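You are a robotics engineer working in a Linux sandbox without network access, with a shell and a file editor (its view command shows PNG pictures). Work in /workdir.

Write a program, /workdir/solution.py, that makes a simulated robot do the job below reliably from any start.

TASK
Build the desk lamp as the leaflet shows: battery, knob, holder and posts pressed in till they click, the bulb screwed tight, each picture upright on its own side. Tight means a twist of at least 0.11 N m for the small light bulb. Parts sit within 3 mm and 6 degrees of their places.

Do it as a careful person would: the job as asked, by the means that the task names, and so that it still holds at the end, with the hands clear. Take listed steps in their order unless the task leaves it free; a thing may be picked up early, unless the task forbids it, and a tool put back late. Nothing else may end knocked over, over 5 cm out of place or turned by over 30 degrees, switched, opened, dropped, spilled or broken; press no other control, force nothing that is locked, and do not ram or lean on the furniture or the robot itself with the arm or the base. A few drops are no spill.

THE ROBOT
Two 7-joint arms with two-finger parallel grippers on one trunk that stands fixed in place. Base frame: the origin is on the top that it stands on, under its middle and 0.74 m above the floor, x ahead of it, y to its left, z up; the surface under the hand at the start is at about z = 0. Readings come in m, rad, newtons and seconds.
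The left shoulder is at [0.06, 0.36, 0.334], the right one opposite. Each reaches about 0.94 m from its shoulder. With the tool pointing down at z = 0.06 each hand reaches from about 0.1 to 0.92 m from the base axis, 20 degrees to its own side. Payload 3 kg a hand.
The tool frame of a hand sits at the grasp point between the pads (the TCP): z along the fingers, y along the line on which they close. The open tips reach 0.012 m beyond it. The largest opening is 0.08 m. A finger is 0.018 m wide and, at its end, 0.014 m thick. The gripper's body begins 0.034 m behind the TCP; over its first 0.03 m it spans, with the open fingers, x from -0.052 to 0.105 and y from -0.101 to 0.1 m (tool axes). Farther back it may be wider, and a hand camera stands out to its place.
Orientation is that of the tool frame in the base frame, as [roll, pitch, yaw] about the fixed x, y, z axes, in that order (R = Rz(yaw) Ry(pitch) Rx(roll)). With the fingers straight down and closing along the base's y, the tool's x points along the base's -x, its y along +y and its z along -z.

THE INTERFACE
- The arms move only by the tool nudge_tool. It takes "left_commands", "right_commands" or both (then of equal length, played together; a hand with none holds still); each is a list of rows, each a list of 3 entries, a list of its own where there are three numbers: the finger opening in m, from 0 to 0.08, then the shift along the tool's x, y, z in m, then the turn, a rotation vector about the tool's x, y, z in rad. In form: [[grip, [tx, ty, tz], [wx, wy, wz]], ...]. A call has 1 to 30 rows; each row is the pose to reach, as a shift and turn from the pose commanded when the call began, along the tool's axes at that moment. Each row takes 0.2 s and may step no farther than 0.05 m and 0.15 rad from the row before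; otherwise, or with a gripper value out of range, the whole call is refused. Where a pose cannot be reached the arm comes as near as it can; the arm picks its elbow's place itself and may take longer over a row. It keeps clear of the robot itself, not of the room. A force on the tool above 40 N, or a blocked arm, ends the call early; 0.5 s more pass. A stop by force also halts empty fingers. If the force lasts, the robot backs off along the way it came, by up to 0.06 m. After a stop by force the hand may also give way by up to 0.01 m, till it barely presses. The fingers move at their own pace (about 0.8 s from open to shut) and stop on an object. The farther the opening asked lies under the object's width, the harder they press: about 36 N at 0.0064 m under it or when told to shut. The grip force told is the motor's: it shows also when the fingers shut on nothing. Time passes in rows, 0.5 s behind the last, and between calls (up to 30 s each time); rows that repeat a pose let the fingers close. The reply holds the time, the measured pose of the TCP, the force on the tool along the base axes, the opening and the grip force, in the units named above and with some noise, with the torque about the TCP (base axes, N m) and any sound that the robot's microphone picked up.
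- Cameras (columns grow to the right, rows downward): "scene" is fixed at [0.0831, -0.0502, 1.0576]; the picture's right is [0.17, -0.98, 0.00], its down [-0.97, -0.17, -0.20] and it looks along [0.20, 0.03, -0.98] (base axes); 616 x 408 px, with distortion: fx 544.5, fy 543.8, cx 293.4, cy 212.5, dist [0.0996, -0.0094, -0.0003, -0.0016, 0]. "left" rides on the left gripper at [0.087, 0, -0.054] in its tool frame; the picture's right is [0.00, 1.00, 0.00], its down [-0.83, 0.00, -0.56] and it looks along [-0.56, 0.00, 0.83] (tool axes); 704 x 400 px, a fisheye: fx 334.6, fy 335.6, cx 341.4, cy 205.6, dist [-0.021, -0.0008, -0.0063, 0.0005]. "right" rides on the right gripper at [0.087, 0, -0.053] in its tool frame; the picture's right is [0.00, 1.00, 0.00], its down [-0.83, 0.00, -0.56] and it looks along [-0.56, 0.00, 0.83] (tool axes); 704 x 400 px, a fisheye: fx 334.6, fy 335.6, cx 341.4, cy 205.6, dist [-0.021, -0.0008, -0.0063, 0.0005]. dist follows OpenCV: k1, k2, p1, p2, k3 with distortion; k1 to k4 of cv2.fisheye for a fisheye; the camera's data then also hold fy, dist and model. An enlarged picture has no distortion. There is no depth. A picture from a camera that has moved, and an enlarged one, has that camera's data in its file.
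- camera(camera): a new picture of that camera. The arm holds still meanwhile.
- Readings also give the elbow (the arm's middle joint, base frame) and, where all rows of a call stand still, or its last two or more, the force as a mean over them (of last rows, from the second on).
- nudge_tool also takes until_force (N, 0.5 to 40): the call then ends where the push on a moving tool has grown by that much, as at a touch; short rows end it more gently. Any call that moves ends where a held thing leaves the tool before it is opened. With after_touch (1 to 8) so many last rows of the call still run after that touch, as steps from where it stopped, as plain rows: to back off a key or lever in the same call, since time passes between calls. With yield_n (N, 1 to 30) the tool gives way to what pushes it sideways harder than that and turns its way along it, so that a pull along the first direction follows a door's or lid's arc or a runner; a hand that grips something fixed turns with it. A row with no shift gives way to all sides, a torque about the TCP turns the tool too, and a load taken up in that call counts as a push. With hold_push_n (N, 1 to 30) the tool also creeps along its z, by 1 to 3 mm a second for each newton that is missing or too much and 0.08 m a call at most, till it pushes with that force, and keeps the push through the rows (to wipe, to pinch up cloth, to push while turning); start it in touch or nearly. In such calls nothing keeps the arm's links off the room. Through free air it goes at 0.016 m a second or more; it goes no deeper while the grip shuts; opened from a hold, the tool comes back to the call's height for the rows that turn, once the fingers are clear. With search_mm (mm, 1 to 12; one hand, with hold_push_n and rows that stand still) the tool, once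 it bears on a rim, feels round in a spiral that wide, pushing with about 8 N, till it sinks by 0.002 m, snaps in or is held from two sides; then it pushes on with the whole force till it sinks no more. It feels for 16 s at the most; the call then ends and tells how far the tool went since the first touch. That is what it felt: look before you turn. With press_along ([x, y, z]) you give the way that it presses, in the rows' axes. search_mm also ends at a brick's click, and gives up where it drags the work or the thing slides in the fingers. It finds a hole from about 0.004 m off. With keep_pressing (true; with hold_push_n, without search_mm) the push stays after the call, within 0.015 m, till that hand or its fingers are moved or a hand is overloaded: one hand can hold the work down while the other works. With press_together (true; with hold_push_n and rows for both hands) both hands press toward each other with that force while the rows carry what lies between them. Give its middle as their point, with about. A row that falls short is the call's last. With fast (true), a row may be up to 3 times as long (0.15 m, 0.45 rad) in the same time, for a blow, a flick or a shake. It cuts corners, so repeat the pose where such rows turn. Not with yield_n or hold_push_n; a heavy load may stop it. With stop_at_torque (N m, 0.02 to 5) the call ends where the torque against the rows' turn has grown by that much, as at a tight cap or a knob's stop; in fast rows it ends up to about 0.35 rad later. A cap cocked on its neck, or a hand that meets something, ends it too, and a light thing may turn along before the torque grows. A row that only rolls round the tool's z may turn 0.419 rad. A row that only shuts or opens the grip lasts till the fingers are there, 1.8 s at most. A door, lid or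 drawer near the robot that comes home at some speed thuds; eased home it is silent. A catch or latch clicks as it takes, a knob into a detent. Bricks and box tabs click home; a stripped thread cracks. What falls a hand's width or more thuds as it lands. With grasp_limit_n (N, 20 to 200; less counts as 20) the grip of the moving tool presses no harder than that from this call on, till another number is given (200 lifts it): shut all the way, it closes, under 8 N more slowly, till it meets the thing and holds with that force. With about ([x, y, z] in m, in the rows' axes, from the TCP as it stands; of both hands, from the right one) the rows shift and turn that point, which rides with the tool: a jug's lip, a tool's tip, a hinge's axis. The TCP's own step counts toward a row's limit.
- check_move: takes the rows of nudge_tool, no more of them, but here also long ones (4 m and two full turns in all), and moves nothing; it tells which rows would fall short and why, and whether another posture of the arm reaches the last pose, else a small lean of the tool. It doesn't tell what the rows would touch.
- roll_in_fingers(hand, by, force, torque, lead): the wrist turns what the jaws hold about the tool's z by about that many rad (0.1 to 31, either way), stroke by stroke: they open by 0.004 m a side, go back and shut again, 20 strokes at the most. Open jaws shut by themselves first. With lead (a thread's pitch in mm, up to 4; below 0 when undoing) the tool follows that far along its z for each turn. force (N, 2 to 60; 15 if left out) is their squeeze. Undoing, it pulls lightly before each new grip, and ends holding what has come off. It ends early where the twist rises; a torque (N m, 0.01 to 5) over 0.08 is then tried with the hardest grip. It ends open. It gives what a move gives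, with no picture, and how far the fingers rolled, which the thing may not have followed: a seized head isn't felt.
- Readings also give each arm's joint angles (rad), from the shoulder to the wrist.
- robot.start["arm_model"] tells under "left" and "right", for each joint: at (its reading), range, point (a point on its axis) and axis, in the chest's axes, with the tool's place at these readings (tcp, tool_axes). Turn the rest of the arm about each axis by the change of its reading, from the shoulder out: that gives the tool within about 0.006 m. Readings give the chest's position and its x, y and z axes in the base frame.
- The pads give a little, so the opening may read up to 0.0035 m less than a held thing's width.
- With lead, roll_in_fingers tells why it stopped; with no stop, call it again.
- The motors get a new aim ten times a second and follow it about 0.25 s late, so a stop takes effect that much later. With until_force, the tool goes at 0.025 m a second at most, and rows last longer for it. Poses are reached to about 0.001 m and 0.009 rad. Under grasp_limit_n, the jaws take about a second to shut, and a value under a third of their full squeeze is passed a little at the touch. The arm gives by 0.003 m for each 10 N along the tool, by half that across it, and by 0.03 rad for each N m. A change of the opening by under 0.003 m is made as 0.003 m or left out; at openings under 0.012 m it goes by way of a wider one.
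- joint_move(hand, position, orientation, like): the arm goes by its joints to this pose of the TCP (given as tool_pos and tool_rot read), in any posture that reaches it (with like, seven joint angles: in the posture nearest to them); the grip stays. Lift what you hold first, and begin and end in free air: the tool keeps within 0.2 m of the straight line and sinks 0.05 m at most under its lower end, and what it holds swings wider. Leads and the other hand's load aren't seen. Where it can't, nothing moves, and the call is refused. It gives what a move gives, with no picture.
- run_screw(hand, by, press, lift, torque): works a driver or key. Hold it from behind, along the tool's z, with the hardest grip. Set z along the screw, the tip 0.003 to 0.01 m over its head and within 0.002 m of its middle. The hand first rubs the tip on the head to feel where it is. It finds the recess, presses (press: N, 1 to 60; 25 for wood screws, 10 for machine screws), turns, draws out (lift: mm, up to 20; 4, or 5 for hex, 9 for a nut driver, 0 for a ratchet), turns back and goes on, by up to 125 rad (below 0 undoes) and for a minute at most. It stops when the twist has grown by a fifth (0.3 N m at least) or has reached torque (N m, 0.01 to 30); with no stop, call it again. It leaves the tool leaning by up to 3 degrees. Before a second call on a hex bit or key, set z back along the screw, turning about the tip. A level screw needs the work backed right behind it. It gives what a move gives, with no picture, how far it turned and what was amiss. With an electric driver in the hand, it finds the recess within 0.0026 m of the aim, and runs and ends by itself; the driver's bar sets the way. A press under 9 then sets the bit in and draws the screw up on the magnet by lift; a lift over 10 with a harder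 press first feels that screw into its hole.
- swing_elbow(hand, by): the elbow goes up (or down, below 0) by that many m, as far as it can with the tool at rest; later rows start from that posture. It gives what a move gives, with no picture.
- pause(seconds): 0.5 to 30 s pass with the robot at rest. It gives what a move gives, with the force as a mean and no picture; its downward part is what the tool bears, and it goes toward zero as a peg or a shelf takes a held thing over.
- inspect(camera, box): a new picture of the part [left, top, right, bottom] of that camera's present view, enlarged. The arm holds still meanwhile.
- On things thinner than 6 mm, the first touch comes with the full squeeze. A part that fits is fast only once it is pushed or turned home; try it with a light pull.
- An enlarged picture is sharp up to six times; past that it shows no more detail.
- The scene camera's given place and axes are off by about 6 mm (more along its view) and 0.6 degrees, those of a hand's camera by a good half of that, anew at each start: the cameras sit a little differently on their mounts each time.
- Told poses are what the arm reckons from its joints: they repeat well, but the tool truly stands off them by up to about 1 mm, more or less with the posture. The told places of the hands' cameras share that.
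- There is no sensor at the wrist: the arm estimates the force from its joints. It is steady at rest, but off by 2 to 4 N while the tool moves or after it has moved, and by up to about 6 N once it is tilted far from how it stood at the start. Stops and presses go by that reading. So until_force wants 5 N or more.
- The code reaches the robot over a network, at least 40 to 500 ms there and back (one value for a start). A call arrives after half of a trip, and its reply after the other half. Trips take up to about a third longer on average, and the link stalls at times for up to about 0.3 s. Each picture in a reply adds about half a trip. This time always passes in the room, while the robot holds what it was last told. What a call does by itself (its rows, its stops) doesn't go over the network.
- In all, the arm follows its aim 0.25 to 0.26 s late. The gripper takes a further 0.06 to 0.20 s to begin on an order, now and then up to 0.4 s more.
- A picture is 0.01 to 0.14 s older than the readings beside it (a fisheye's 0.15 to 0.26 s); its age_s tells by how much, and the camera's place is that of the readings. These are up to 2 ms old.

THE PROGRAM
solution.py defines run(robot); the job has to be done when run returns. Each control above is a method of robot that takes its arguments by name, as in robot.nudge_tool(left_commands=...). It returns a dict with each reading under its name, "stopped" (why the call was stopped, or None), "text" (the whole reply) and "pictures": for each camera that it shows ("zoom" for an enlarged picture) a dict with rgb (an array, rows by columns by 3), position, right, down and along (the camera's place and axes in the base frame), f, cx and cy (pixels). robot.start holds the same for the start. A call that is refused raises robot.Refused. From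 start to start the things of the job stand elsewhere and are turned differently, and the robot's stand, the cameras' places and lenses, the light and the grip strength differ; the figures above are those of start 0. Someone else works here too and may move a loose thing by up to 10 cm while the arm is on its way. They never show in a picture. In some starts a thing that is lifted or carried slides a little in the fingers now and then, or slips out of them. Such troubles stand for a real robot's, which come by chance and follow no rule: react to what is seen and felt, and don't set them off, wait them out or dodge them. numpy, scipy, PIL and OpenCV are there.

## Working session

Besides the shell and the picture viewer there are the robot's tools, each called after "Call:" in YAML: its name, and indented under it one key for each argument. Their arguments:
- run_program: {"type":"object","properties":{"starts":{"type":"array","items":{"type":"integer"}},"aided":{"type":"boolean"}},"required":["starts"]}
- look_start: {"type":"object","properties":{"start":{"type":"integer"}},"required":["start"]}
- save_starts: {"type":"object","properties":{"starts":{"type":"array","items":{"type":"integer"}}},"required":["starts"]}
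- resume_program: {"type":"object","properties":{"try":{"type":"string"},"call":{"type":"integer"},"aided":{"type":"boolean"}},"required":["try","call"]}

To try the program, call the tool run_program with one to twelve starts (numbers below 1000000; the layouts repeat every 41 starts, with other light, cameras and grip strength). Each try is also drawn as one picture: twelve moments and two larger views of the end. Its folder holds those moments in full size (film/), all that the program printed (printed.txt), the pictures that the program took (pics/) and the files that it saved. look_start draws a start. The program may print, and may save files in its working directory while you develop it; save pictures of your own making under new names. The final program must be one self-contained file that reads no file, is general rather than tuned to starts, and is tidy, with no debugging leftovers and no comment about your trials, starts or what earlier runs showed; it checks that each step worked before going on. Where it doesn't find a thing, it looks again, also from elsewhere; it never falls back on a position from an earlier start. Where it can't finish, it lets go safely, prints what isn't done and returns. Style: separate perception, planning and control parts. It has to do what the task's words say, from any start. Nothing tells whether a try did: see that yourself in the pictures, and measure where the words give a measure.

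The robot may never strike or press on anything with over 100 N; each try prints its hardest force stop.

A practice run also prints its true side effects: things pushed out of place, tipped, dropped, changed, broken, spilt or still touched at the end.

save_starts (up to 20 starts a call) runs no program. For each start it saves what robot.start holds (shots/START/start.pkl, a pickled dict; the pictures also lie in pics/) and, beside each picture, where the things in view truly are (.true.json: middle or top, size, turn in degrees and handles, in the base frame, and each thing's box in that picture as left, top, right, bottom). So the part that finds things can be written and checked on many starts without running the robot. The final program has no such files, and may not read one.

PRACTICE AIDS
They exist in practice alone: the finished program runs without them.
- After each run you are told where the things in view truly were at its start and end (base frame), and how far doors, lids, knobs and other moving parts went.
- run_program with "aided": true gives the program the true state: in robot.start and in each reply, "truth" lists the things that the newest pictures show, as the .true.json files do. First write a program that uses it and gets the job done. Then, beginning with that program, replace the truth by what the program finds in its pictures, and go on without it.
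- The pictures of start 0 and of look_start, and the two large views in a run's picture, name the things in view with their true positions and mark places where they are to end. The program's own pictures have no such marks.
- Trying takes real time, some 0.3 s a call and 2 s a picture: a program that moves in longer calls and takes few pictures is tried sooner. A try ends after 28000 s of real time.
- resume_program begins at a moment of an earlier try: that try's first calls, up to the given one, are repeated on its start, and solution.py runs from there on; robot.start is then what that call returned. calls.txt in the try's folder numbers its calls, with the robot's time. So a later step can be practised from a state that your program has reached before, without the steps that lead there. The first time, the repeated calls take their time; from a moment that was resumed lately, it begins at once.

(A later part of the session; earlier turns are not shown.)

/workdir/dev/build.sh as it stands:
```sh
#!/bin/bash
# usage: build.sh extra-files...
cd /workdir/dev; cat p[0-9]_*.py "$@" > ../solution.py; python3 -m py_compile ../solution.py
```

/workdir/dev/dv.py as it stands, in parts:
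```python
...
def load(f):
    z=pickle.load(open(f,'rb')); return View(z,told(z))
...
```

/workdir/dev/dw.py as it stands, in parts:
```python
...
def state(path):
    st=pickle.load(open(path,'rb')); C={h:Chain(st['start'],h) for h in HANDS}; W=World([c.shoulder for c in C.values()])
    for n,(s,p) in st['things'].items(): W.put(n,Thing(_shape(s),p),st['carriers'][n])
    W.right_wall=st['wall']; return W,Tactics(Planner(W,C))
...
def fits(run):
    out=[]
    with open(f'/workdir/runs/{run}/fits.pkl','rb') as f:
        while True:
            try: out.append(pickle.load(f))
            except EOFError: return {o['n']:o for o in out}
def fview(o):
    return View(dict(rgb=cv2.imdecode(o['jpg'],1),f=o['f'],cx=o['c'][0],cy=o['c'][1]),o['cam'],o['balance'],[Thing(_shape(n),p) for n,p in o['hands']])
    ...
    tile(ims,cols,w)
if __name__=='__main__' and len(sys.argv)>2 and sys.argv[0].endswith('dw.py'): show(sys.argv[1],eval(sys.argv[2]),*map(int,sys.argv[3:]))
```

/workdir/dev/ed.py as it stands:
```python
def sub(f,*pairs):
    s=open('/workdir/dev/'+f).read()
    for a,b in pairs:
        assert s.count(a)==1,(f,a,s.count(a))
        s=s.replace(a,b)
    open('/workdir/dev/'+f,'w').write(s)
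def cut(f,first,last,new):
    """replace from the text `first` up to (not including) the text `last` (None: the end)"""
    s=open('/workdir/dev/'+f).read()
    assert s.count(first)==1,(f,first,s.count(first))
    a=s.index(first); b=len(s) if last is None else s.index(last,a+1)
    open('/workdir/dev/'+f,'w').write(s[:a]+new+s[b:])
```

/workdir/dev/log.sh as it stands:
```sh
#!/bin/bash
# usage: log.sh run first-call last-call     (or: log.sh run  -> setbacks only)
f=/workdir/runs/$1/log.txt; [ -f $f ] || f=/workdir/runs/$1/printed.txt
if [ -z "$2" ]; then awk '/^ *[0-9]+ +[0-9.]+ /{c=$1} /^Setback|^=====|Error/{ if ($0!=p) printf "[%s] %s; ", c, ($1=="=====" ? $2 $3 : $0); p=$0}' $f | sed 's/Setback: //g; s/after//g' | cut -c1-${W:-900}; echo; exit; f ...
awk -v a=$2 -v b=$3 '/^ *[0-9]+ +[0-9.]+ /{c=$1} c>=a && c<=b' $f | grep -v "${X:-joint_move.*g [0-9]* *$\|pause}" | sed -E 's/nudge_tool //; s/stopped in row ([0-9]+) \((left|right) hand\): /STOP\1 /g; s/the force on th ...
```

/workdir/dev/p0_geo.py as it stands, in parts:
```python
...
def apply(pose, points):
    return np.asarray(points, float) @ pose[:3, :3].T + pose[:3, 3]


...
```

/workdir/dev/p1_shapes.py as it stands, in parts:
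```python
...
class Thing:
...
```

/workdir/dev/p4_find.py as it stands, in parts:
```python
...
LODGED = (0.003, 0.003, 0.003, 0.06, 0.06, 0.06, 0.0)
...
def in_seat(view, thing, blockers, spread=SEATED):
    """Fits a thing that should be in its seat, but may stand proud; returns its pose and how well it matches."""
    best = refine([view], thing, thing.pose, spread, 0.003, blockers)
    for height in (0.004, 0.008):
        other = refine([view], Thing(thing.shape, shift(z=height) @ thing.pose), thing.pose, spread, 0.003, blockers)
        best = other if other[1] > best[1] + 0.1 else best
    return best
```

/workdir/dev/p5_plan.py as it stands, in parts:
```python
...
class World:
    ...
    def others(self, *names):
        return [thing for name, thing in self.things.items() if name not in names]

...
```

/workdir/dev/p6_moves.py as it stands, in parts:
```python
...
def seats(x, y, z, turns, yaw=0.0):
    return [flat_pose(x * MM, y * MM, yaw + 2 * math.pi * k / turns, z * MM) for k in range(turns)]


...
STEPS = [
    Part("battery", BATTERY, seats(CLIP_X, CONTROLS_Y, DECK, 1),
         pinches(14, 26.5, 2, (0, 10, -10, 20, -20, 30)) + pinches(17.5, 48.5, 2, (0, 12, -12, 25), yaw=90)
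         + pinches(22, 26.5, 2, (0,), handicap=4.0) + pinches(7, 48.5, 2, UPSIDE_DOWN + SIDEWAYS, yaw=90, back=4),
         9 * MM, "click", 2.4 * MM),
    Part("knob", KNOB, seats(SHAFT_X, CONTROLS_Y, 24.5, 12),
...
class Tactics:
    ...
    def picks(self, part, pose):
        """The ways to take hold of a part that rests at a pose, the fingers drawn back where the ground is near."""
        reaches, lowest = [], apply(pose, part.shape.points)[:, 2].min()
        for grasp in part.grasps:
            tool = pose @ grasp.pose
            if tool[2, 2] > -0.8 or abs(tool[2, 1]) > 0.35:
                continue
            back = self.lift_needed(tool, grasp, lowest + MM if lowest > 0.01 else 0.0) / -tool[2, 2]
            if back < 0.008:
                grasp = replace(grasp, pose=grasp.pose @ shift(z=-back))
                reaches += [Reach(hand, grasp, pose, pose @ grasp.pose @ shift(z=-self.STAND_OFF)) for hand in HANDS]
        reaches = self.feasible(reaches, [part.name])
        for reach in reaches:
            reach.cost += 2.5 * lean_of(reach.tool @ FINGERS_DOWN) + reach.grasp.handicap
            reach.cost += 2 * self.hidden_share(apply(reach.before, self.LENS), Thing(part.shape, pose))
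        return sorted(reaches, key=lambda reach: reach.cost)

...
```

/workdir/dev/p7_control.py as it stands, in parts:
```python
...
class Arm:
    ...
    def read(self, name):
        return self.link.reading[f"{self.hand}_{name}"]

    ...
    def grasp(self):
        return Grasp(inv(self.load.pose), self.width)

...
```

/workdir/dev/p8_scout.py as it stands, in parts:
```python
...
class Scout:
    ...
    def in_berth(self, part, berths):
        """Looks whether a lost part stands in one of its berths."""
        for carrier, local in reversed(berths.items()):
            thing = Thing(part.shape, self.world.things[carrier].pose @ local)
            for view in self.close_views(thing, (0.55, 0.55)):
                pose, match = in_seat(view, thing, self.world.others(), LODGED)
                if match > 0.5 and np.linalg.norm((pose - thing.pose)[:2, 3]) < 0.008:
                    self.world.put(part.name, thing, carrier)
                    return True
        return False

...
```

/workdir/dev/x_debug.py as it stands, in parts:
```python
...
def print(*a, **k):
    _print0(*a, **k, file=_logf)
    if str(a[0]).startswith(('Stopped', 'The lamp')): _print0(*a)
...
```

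View /workdir/tmp/a.png

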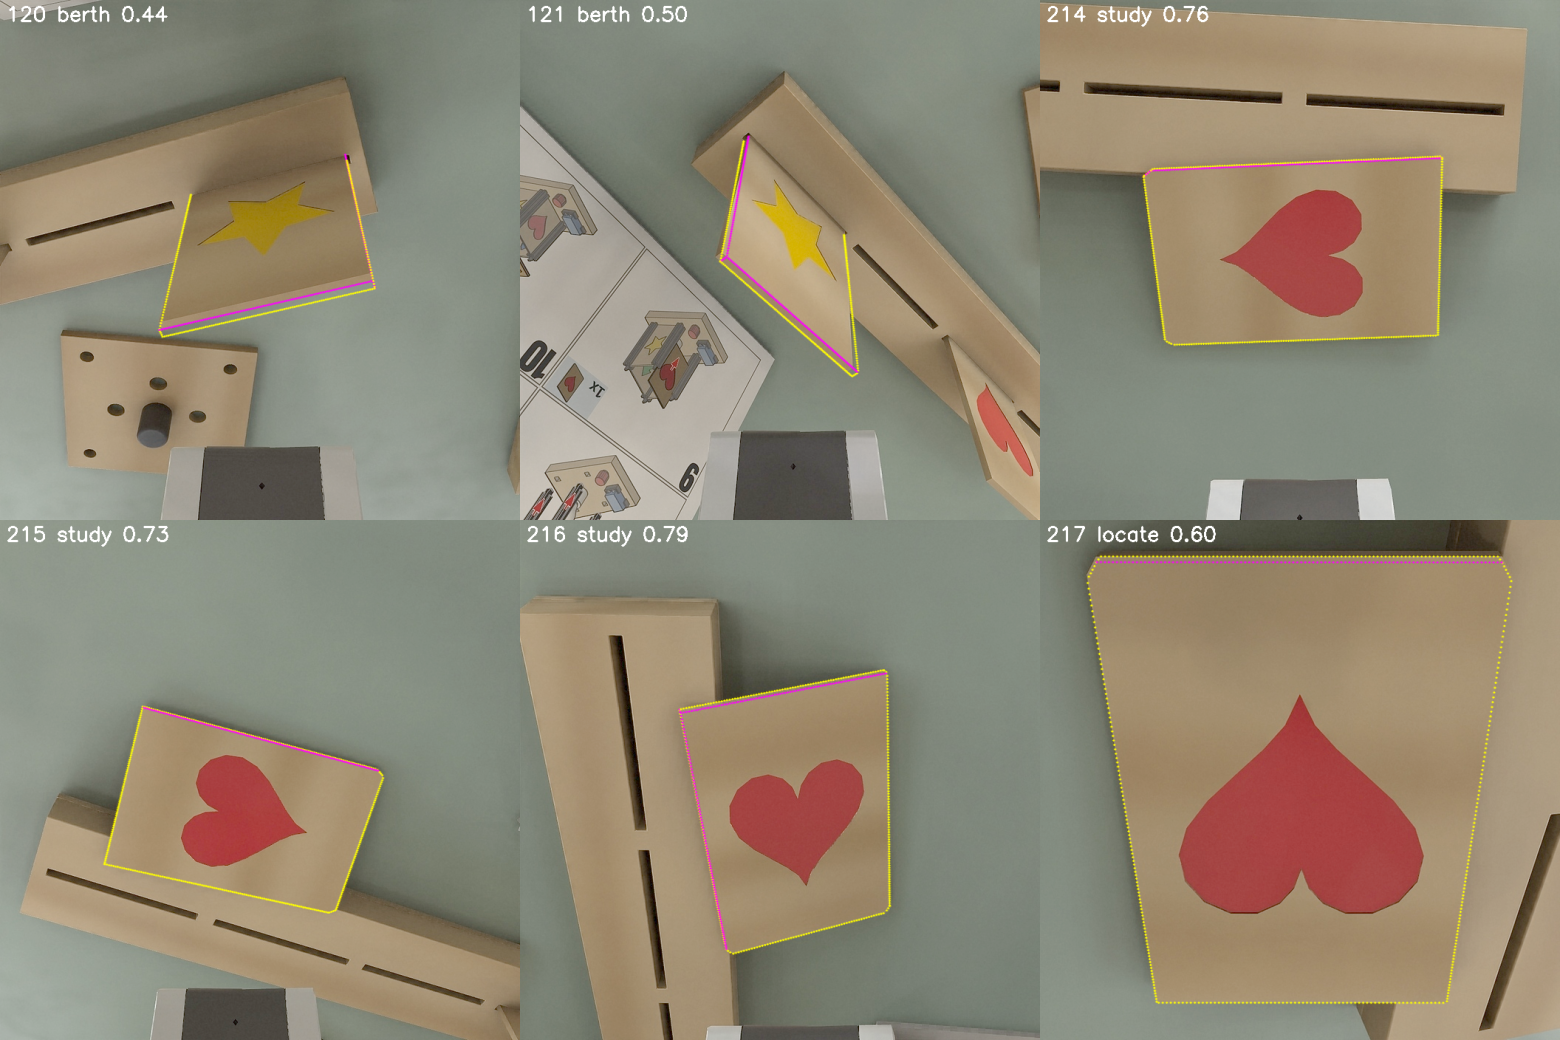

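```bash
cd /workdir/dev; cat > /tmp/t.py <<'EOF'
exec(open('dw.py').read().split("if __name__")[0])
import collections
res=collections.defaultdict(list)
for run in ['023_start1','023_start3','023_start4']:
  F=fits(run); sts={p.name:pickle.load(open(f'/workdir/runs/{run}/state_%s.pkl'%p.name.replace(' ',''),'rb'))['calls'] for p in STEPS}
  for k,p in enumerate(STEPS[1:],1):
    W,_=state(f'/workdir/runs/{run}/state_%s.pkl'%p.name.replace(' ',''))
    os_=[o for o in F.values() if o['who']=='locate' and (o['shape']=='BASE' or isinstance(o['shape'],list)) and o['call']<=sts[p.name]][-1:]
    for o in os_:
        v=fview(o); th=Thing(p.shape,o['pose']@p.seats[0]); pose,m=in_seat(v,th,W.others(p.name),LODGED)
        res[p.name].append('%.2f(%.0f)'%(m,1e3*np.linalg.norm((pose-th.pose)[:2,3])))
for k,v in res.items(): print(k,*v)
EOF
OMP_NUM_THREADS=1 python3 /tmp/t.py; grep -h "confirm" ../runs/02[36]*/log.txt | awk '{print $6, $8}' | sort | awk '{a[$1]=a[$1]" "$2} END{for(k in a) print k, a[k]}'
```

```text
knob 0.06(0) 0.05(1) 0.07(1)
holder 0.01(0) 0.02(0) 0.06(0)
bulb 0.10(0) 0.08(1) 0.11(0)
post 1 0.13(0) 0.15(0) 0.07(0)
post 2 0.22(1) 0.04(0) 0.18(1)
post 3 0.04(0) 0.01(0) 0.18(1)
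post 4 0.02(0) 0.06(0) 0.11(0)
tree 0.10(0) 0.11(1) 0.11(0)
rocket 0.13(0) 0.15(1) 0.11(0)
star 0.05(0) 0.08(0) 0.08(0)
heart 0.10(0) 0.10(0) 0.11(0)
roof 0.13(0) 0.13(0) 0.11(0)
star  0.75 0.86 0.88 0.91 0.92
ROOF  0.69 0.76 0.77 0.79
rocket  0.87 0.91 0.92 0.93
BATTERY  0.62 0.63 0.64 0.67 0.71
HOLDER  0.66 0.69 0.77 0.80 0.82
BULB  0.74 0.74 0.78 0.79 0.82
tree  0.86 0.90 0.91 0.92
heart  0.82 0.91 0.92
KNOB  0.89 0.92 0.92 0.92 0.93
POST  0.67 0.67 0.68 0.69 0.71 0.71 0.72 0.73 0.74 0.74 0.74 0.75 0.75 0.77 0.77 0.78 0.80
```

```bash
cd /workdir/dev; cat > /tmp/e.py <<'EOF'
exec(open('/workdir/dev/ed.py').read())
sub('p8_scout.py',("if match > 0.5 and np.linalg.norm((pose - thing.pose)","if match > 0.35 and np.linalg.norm((pose - thing.pose)"))
sub('p6_moves.py',("            if back < 0.008:\n","            if back < min(0.008, 0.0105 - apply(inv(grasp.pose), part.shape.points)[:, 2].min()):\n"))
EOF
python3 /tmp/e.py; ./build.sh x_debug.py; ./log.sh 026_start5 292 366 | grep "fit\|close_on\|let_go" | cut -c1-120
```

```text
 fit 34 (call 299) study HOLDER match 0.80 moved [2.99 -0.1 -0.7 1.7 2.8 247.5]
 fit 35 (call 306) locate HOLDER match 0.78 moved [0.56 -0.0 -0.5 0.8 0.6 -6.0]
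 307 606.3 close_on left [126.7 -102.3 59.3] F [-0.6 -0.1 -0.5] Mz -0.20 w 39.5 g 0 rows 2 [0.89 -0.2 25.0 0.6 -5.5 6.4 
 309 609.5 close_on left [115.7 -96. 25.9] F [0.2 0.8 -0.1] Mz 0.16 w 39.5 g 0 rows 2 [-0.22 -0.0 35.6 2.2 6.4 -0.2] {'u
 310 610.5 close_on left [115.8 -96. 26. ] F [0.2 0.6 0.1] Mz 0.14 w 26.8 g 44 rows 1 [0. -0. -0. -0. 0. -0.] 
 fit 36 (call 323) gauge HOLDER match 0.75 moved [0.05 -0.1 -0.0 0.5 1.8 -1.9]
 fit 37 (call 324) taker HOLDER match 0.58 moved [-0.72 0.9 2.3 6.8 -0.8 14.8]
 325 635.4 close_on right [458.9 24.4 234.6] F [3.7 -2.5 0.8] Mz -0.02 w 38.7 g 0 rows 1 [1.55 -0.8 24.0 2.5 5.2 -16.1] 
 327 638.5 close_on right [459.3 58.9 228.8] F [3.7 -3.9 1. ] Mz -0.08 w 38.7 g 0 rows 2 [-0.51 -0.0 34.9 1.5 -2.5 -2.2]
 328 639.8 close_on right [459.4 58.8 228.9] F [3.4 -3.9 1.5] Mz -0.14 w 26.0 g 44 rows 1 [0. 0. -0. -0. 0. 0.] 
 330 641.9 let_go left [459.8 83.2 225.6] F [0.6 -1.4 -0.7] Mz -0.12 w 37.7 g 0 rows 1 [0. 0. 0. -0. -0. 0.] 
 331 643.2 let_go left [460.1 142.2 236.3] F [-0.4 -2.9 -0.7] Mz -0.11 w 37.7 g 0 rows 3 [0. 0. -60. -0. -0. 0.] 
 fit 38 (call 339) locate BASE match 0.82 moved [-0.53 -0.6 0.1 0.5 -0.6 0.5]
 fit 39 (call 340) gauge HOLDER match 0.71 moved [0.22 -0.3 0.0 -0.4 1.9 13.8]
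 fit 40 (call 343) locate BASE match 0.78 moved [0.1 -0.08 0.3 -1.4 -0.0 -0.4]
 fit 41 (call 344) gauge HOLDER match 0.67 moved [-0.03 0. 0.0 -0.3 -0.0 1.2]
 362 690.0 let_go right [322.1 70.8 43.4] F [1.6 -0.9 0.8] Mz -0.02 w 37.4 g 0 rows 1 [0. -0. 0. 0. -0. 0.] 
 363 691.3 let_go right [321.9 71. 103.6] F [1.3 -0.3 0.2] Mz -0.13 w 37.4 g 0 rows 3 [-0.54 -0.2 -60. 0. -0. 0. ] 
 fit 42 (call 365) locate BASE match 0.81 moved [-0.02 0.1 0.2 0.3 -0.2 -1.8]
 fit 43 (call 366) confirm HOLDER match 0.77 moved [0.05 0.1 0.5 -12.5 13.4 -2.2]
```

Call:
run_program:
  starts: [2,6,7,8,10,11]
  aided: true

```text
start 2: the program ran to its end; ended at 1348 s after 821 calls; force stops 1, the hardest at 40 N; side effects: none; picture: runs/027_start2/film.png
truly, at the start (base frame, m): lamp base middle [0.399, 0.085, 0.018], turned 65.0 degrees; green tree panel middle [0.357, 0.521, 0.059], turned -69.0 degrees; blue rocket panel middle [0.417, 0.368, 0.059], turned -69.0 degrees; yellow star panel middle [0.446, 0.291, 0.059], turned -69.0 degrees; red heart panel middle [0.384, 0.443, 0.059], turned -69.0 degrees; lamp roof middle [0.154, 0.131, 0.012], turned 5.0 degrees; corner post middle [0.411, -0.078, 0.072], turned -86.0 degrees; corner post middle [0.415, -0.13, 0.072], turned -86.0 degrees; corner post middle [0.419, -0.182, 0.072], turned -86.0 degrees; corner post middle [0.423, -0.233, 0.072], turned -86.0 degrees; bulb holder middle [0.486, -0.076, 0.014], turned -110.0 degrees; small light bulb middle [0.591, -0.213, 0.014], turned -6.0 degrees; lamp battery middle [0.244, -0.077, 0.009], turned 35.0 degrees; dimmer knob middle [0.215, -0.215, 0.009], turned 90.0 degrees; lamp leaflet middle [0.635, 0.152, 0.133], turned -89.0 degrees; lamp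 parts stand middle [0.382, -0.158, 0.009], turned -86.0 degrees
truly, at the end (base frame, m): lamp base middle [0.399, 0.081, 0.018], turned 59.0 degrees; green tree panel middle [0.339, 0.118, 0.075], turned -121.0 degrees; blue rocket panel middle [0.352, 0.063, 0.075], turned 149.0 degrees; yellow star panel middle [0.394, 0.131, 0.075], turned 148.0 degrees; red heart panel middle [0.408, 0.076, 0.075], turned -121.0 degrees; lamp roof middle [0.373, 0.097, 0.142], turned -32.0 degrees; corner post middle [0.319, 0.084, 0.074], turned -122.0 degrees; corner post middle [0.36, 0.152, 0.074], turned -122.0 degrees; corner post middle [0.387, 0.042, 0.074], turned -32.0 degrees; corner post middle [0.429, 0.11, 0.074], turned -122.0 degrees; bulb holder middle [0.374, 0.097, 0.028], turned 145.0 degrees; small light bulb middle [0.373, 0.097, 0.062], turned 114.0 degrees; lamp battery middle [0.436, 0.03, 0.029], turned 59.0 degrees; dimmer knob middle [0.467, 0.082, 0.033], turned -7.0 degrees
The lamp is built.

start 6: the program ran to its end; ended at 1270 s after 768 calls; force stops 0; side effects: none; picture: runs/027_start6/film.png
truly, at the start (base frame, m): lamp base middle [0.429, 0.062, 0.018], turned -168.0 degrees; green tree panel middle [0.355, 0.531, 0.059], turned -90.0 degrees; blue rocket panel middle [0.356, 0.367, 0.059], turned -90.0 degrees; yellow star panel middle [0.356, 0.285, 0.059], turned -90.0 degrees; red heart panel middle [0.353, 0.449, 0.059], turned -90.0 degrees; lamp roof middle [0.209, 0.227, 0.012], turned -65.0 degrees; corner post middle [0.403, -0.097, 0.072], turned -92.0 degrees; corner post middle [0.401, -0.149, 0.072], turned -92.0 degrees; corner post middle [0.399, -0.201, 0.072], turned -92.0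 degrees; corner post middle [0.398, -0.253, 0.072], turned -92.0 degrees; bulb holder middle [0.261, -0.098, 0.014], turned 140.0 degrees; small light bulb middle [0.259, -0.255, 0.014], turned -50.0 degrees; lamp battery middle [0.481, -0.322, 0.009], turned 95.0 degrees; dimmer knob middle [0.276, 0.025, 0.009], turned 127.0 degrees; lamp leaflet middle [0.622, 0.138, 0.133], turned -90.0 degrees; lamp parts stand middle [0.365, -0.174, 0.009], turned -92.0 degrees
truly, at the end (base frame, m): lamp base middle [0.429, 0.062, 0.018], turned -171.0 degrees; green tree panel middle [0.44, -0.007, 0.075], turned -171.0 degrees; blue rocket panel middle [0.473, 0.039, 0.075], turned 99.0 degrees; yellow star panel middle [0.393, 0.027, 0.075], turned -81.0 degrees; red heart panel middle [0.427, 0.072, 0.075], turned -171.0 degrees; lamp roof middle [0.433, 0.033, 0.142], turned 8.0 degrees; corner post middle [0.479, -0.001, 0.074], turned 9.0 degrees; corner post middle [0.4, -0.013, 0.074], turned 9.0 degrees; corner post middle [0.467, 0.078, 0.074], turned -172.0 degrees; corner post middle [0.388, 0.066, 0.074], turned 9.0 degrees; small light bulb middle [0.433, 0.033, 0.062], turned 6.0 degrees; lamp battery middle [0.444, 0.124, 0.029], turned -171.0 degrees; dimmer knob middle [0.384, 0.114, 0.033], turned 131.0 degrees
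The lamp is built.

start 7: the program ran to its end; ended at 1518 s after 813 calls; force stops 0; side effects: none; picture: runs/027_start7/film.png
truly, at the start (base frame, m): lamp base middle [0.297, 0.08, 0.018], turned 23.0 degrees; green tree panel middle [0.485, 0.479, 0.059], turned -91.0 degrees; blue rocket panel middle [0.483, 0.315, 0.059], turned -91.0 degrees; yellow star panel middle [0.482, 0.233, 0.059], turned -91.0 degrees; red heart panel middle [0.481, 0.397, 0.059], turned -91.0 degrees; lamp roof middle [0.258, 0.364, 0.012], turned 127.0 degrees; corner post middle [0.393, -0.071, 0.072], turned -84.0 degrees; corner post middle [0.398, -0.122, 0.072], turned -84.0 degrees; corner post middle [0.403, -0.174, 0.072], turned -84.0 degrees; corner post middle [0.409, -0.226, 0.072], turned -84.0 degrees; bulb holder middle [0.487, 0.107, 0.014], turned -99.0 degrees; small light bulb middle [0.512, -0.068, 0.014], turned 24.0 degrees; lamp battery middle [0.551, -0.274, 0.009], turned 72.0 degrees; dimmer knob middle [0.191, -0.11, 0.009], turned 79.0 degrees; lamp leaflet middle [0.652, 0.091, 0.133], turned -90.0 degrees; panel stand middle [0.482, 0.356, 0.01], turned -91.0 degrees
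truly, at the end (base frame, m): lamp base middle [0.297, 0.079, 0.018], turned 21.0 degrees; green tree panel middle [0.272, 0.144, 0.075], turned -159.0 degrees; blue rocket panel middle [0.249, 0.093, 0.075], turned -69.0 degrees; yellow star panel middle [0.324, 0.121, 0.075], turned -69.0 degrees; red heart panel middle [0.301, 0.07, 0.075], turned 21.0 degrees; lamp roof middle [0.287, 0.106, 0.142], turned -159.0 degrees; corner post middle [0.235, 0.129, 0.074], turned -159.0 degrees; corner post middle [0.309, 0.158, 0.074], turned 22.0 degrees; corner post middle [0.263, 0.055, 0.074], turned -69.0 degrees; corner post middle [0.338, 0.084, 0.074], turned 112.0 degrees; bulb holder middle [0.286, 0.107, 0.028], turned 108.0 degrees; small light bulb middle [0.286, 0.107, 0.061], turned -29.0 degrees; lamp battery middle [0.295, 0.015, 0.029], turned 21.0 degrees; dimmer knob middle [0.352, 0.038, 0.033], turned -79.0 degrees
The lamp is built.

start 8: the program ran to its end; ended at 1366 s after 798 calls; force stops 0; side effects: none; picture: runs/027_start8/film.png
truly, at the start (base frame, m): lamp base middle [0.405, -0.004, 0.018], turned -94.0 degrees; green tree panel middle [0.481, 0.388, 0.059], turned -93.0 degrees; blue rocket panel middle [0.473, 0.224, 0.059], turned -93.0 degrees; yellow star panel middle [0.469, 0.142, 0.059], turned -93.0 degrees; red heart panel middle [0.474, 0.306, 0.059], turned -93.0 degrees; lamp roof middle [0.195, 0.244, 0.012], turned 27.0 degrees; corner post middle [0.454, -0.205, 0.072], turned -113.0 degrees; corner post middle [0.434, -0.253, 0.072], turned -113.0 degrees; corner post middle [0.414, -0.301, 0.072], turned -113.0 degrees; corner post middle [0.394, -0.349, 0.072], turned -113.0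 degrees; bulb holder middle [0.515, -0.439, 0.014], turned -150.0 degrees; small light bulb middle [0.287, -0.346, 0.014], turned -167.0 degrees; lamp battery middle [0.227, -0.063, 0.009], turned 100.0 degrees; dimmer knob middle [0.105, -0.171, 0.009], turned 33.0 degrees; lamp leaflet middle [0.636, 0.026, 0.133], turned -93.0 degrees; lamp parts stand middle [0.391, -0.264, 0.009], turned -113.0 degrees
truly, at the end (base frame, m): lamp base middle [0.403, -0.003, 0.018], turned -97.0 degrees; green tree panel middle [0.472, -0.011, 0.075], turned -97.0 degrees; blue rocket panel middle [0.437, 0.033, 0.075], turned -8.0 degrees; yellow star panel middle [0.428, -0.047, 0.075], turned 173.0 degrees; red heart panel middle [0.393, -0.001, 0.075], turned 82.0 degrees; lamp roof middle [0.432, -0.006, 0.142], turned 173.0 degrees; corner post middle [0.477, 0.028, 0.074], turned -97.0 degrees; corner post middle [0.467, -0.052, 0.074], turned 173.0 degrees; corner post middle [0.398, 0.038, 0.074], turned 173.0 degrees; corner post middle [0.388, -0.041, 0.074], turned 173.0 degrees; bulb holder middle [0.433, -0.007, 0.028], turned 169.0 degrees; small light bulb middle [0.433, -0.007, 0.061], turned 66.0 degrees; lamp battery middle [0.349, 0.029, 0.029], turned -97.0 degrees; dimmer knob middle [0.341, -0.031, 0.033], turned -93.0 degrees
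The lamp is built.

start 10: the program ran to its end; ended at 1197 s after 750 calls; force stops 0; side effects: none; picture: runs/027_start10/film.png
truly, at the start (base frame, m): lamp base middle [0.415, 0.026, 0.018], turned -104.0 degrees; green tree panel middle [0.425, 0.466, 0.059], turned -84.0 degrees; blue rocket panel middle [0.441, 0.303, 0.059], turned -84.0 degrees; yellow star panel middle [0.45, 0.221, 0.059], turned -84.0 degrees; red heart panel middle [0.43, 0.384, 0.059], turned -84.0 degrees; lamp roof middle [0.241, 0.23, 0.012], turned 100.0 degrees; corner post middle [0.329, -0.125, 0.072], turned -85.0 degrees; corner post middle [0.334, -0.177, 0.072], turned -85.0 degrees; corner post middle [0.339, -0.229, 0.072], turned -85.0 degrees; corner post middle [0.344, -0.281, 0.072], turned -85.0 degrees; bulb holder middle [0.274, 0.013, 0.014], turned -158.0 degrees; small light bulb middle [0.087, -0.086, 0.014], turned -172.0 degrees; lamp battery middle [0.56, -0.164, 0.009], turned 141.0 degrees; dimmer knob middle [0.169, -0.036, 0.009], turned -109.0 degrees; lamp leaflet middle [0.65, 0.164, 0.133], turned -91.0 degrees; panel stand middle [0.436, 0.344, 0.01], turned -84.0 degrees
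truly, at the end (base frame, m): lamp base middle [0.414, 0.027, 0.018], turned -105.0 degrees; green tree panel middle [0.482, 0.01, 0.075], turned -105.0 degrees; blue rocket panel middle [0.453, 0.058, 0.075], turned 165.0 degrees; yellow star panel middle [0.433, -0.019, 0.075], turned 165.0 degrees; red heart panel middle [0.404, 0.029, 0.075], turned -105.0 degrees; lamp roof middle [0.444, 0.02, 0.142], turned 75.0 degrees; corner post middle [0.492, 0.048, 0.074], turned -15.0 degrees; corner post middle [0.471, -0.029, 0.074], turned -15.0 degrees; corner post middle [0.415, 0.068, 0.074], turned -105.0 degrees; corner post middle [0.394, -0.009, 0.074], turned -15.0 degrees; small light bulb middle [0.443, 0.02, 0.061], turned 24.0 degrees; lamp battery middle [0.365, 0.066, 0.029], turned -105.0 degrees; dimmer knob middle [0.349, 0.007, 0.033], turned -64.0 degrees
The lamp is built.

start 11: the program ran to its end; ended at 1436 s after 867 calls; force stops 0; side effects: none; picture: runs/027_start11/film.png
truly, at the start (base frame, m): lamp base middle [0.298, 0.016, 0.018], turned 68.0 degrees; green tree panel middle [0.469, 0.387, 0.059], turned -86.0 degrees; blue rocket panel middle [0.479, 0.223, 0.059], turned -86.0 degrees; yellow star panel middle [0.484, 0.141, 0.059], turned -86.0 degrees; red heart panel middle [0.471, 0.305, 0.059], turned -86.0 degrees; lamp roof middle [0.101, 0.187, 0.012], turned -160.0 degrees; corner post middle [0.34, -0.153, 0.072], turned -88.0 degrees; corner post middle [0.342, -0.205, 0.072], turned -88.0 degrees; corner post middle [0.343, -0.257, 0.072], turned -88.0 degrees; corner post middle [0.344, -0.309, 0.072], turned -88.0 degrees; bulb holder middle [0.199, -0.327, 0.014], turned 154.0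 degrees; small light bulb middle [0.41, -0.123, 0.014], turned 114.0 degrees; lamp battery middle [0.19, -0.172, 0.009], turned -130.0 degrees; dimmer knob middle [0.533, -0.281, 0.009], turned -145.0 degrees; lamp leaflet middle [0.654, 0.041, 0.133], turned -92.0 degrees; lamp parts stand middle [0.307, -0.232, 0.009], turned -88.0 degrees
truly, at the end (base frame, m): lamp base middle [0.296, 0.012, 0.018], turned 63.0 degrees; green tree panel middle [0.233, 0.044, 0.075], turned -117.0 degrees; blue rocket panel middle [0.251, -0.01, 0.075], turned -27.0 degrees; yellow star panel middle [0.287, 0.061, 0.075], turned -27.0 degrees; red heart panel middle [0.304, 0.007, 0.075], turned -117.0 degrees; lamp roof middle [0.27, 0.026, 0.142], turned -27.0 degrees; corner post middle [0.216, 0.008, 0.074], turned -117.0 degrees; corner post middle [0.252, 0.079, 0.074], turned -117.0 degrees; corner post middle [0.287, -0.028, 0.074], turned -117.0 degrees; corner post middle [0.323, 0.043, 0.074], turned -27.0 degrees; small light bulb middle [0.269, 0.026, 0.061], turned 71.0 degrees; lamp battery middle [0.337, -0.037, 0.029], turned 63.0 degrees; dimmer knob middle [0.364, 0.018, 0.033], turned 164.0 degrees
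The lamp is built.
```

```bash
cd /workdir/dev; for s in 2 6 7 8 10 11; do echo "== $s"; ./log.sh 027_start$s; grep "press_hom" ../runs/027_start$s/log.txt | grep "32.0\|12.0" | awk '{printf "press@%s ", $1}'; grep wring ../runs/027_start$s/log.txt | grep -o "Mz [-0-9.]*" | awk '{v[NR]=$2} END{for(i=2;i<=NR;i+=3) printf "%.2f ", v[i]-v[i+1]; print ""}'; done; ls ../runs/027_start2; grep -v "^truly" ../runs/027_start2/printed.txt | head
```

```text
== 2
[66] battery; [104] the battery didn't go in; [147] knob; [192] holder; [305] bulb; [446] post1; [492] post2; [536] post3; [576] post4; [614] tree; [655] rocket; [694] star; [733] heart; [774] roof; [821] end; 

press@144 press@302 0.03 -0.04 0.12 0.37 
== 6
[61] battery; [100] knob; [152] holder; [221] bulb; [382] post1; [425] post2; [469] post3; [507] post4; [548] tree; [592] rocket; [636] star; [677] heart; [720] roof; [768] end; 

press@149 -0.01 0.01 0.19 0.59 
== 7
[63] battery; [103] knob; [146] holder; [208] bulb; [380] post1; [426] post2; [466] post3; [510] post4; [550] tree; [611] rocket; [648] star; [705] heart; [761] roof; [813] end; 

press@608 press@702 press@758 -0.02 0.02 0.12 0.41 
== 8
[67] battery; [111] knob; [161] holder; [170] the holder isn't where it was; [284] bulb; [435] post1; [477] post2; [517] post3; [555] post4; [600] tree; [639] rocket; [676] star; [713] heart; [753] roof; [798] end; 

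press@281 0.04 0.11 0.20 0.37 
== 10
[63] battery; [103] knob; [145] holder; [210] bulb; [379] post1; [422] post2; [466] post3; [509] post4; [551] tree; [591] rocket; [628] star; [665] heart; [706] roof; [750] end; 

-0.05 -0.05 0.10 0.37 
== 11
[64] battery; [107] knob; [148] holder; [158] the left arm fell short; [298] bulb; [446] post1; [487] post2; [531] post3; [569] post4; [612] tree; [654] rocket; [711] star; [768] heart; [823] roof; [867] end; 

press@295 press@706 press@708 press@765 press@820 -0.01 -0.03 0.15 0.46 
calls.txt
film
film.png
fits.pkl
log.txt
pics
printed.txt
solution.py
state_battery.pkl
state_bulb.pkl
state_heart.pkl
state_holder.pkl
state_knob.pkl
state_post1.pkl
state_post2.pkl
state_post3.pkl
state_post4.pkl
state_rocket.pkl
state_roof.pkl
state_star.pkl
state_tree.pkl
texts.txt
truth.pkl
wide.pkl
The lamp is built.
```

View /workdir/runs/027_start2/film.png

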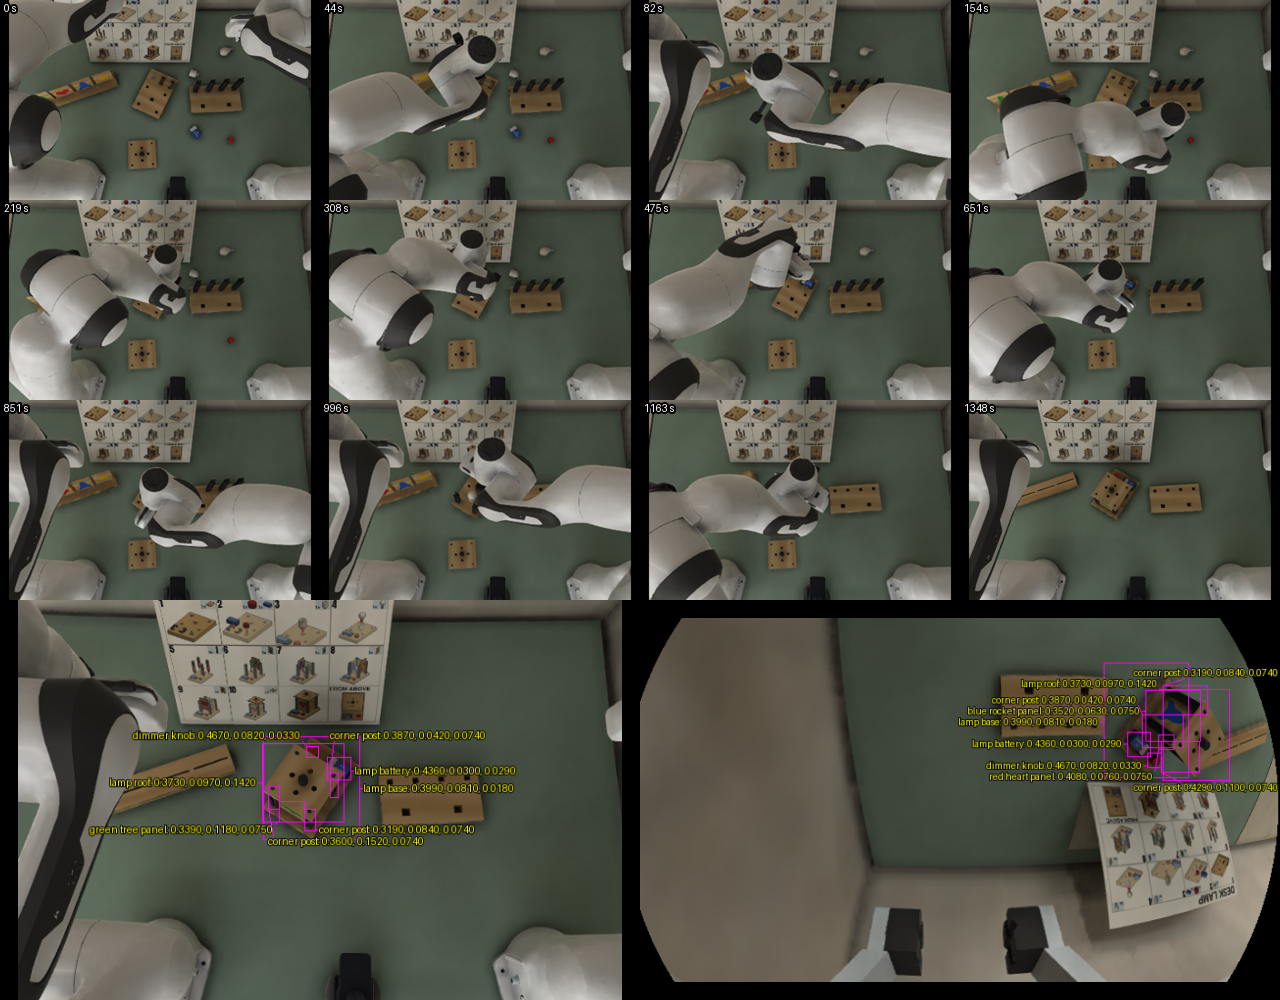

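```bash
cd /workdir/dev; ls; wc -l p*.py; ls ../runs | tail -20
```

```text
bak1
body.py
build.sh
cmp.py
dv.py
dw.py
ed.py
exlib.py
kin.py
leaf.py
log.sh
mont.py
old
p0_geo.py
p1_shapes.py
p2_kit.py
p3_vision.py
p4_find.py
p5_plan.py
p6_moves.py
p7_control.py
p8_scout.py
p9_build.py
refit.py
rel.py
resume.sh
t1.py
t_plan.py
t_slide.py
tr.py
tv.py
x_collect.py
x_debug.py
x_drop.py
x_flag.py
    72 p0_geo.py
   123 p1_shapes.py
    98 p2_kit.py
   280 p3_vision.py
   202 p4_find.py
   354 p5_plan.py
   330 p6_moves.py
   281 p7_control.py
   201 p8_scout.py
   363 p9_build.py
  2304 total
020_start2
020_start3
021_start0
021_start1
021_start3
021_start9
022_start0
023_start1
023_start2
023_start3
023_start4
024_start2
025_start2
026_start5
027_start10
027_start11
027_start2
027_start6
027_start7
027_start8
```

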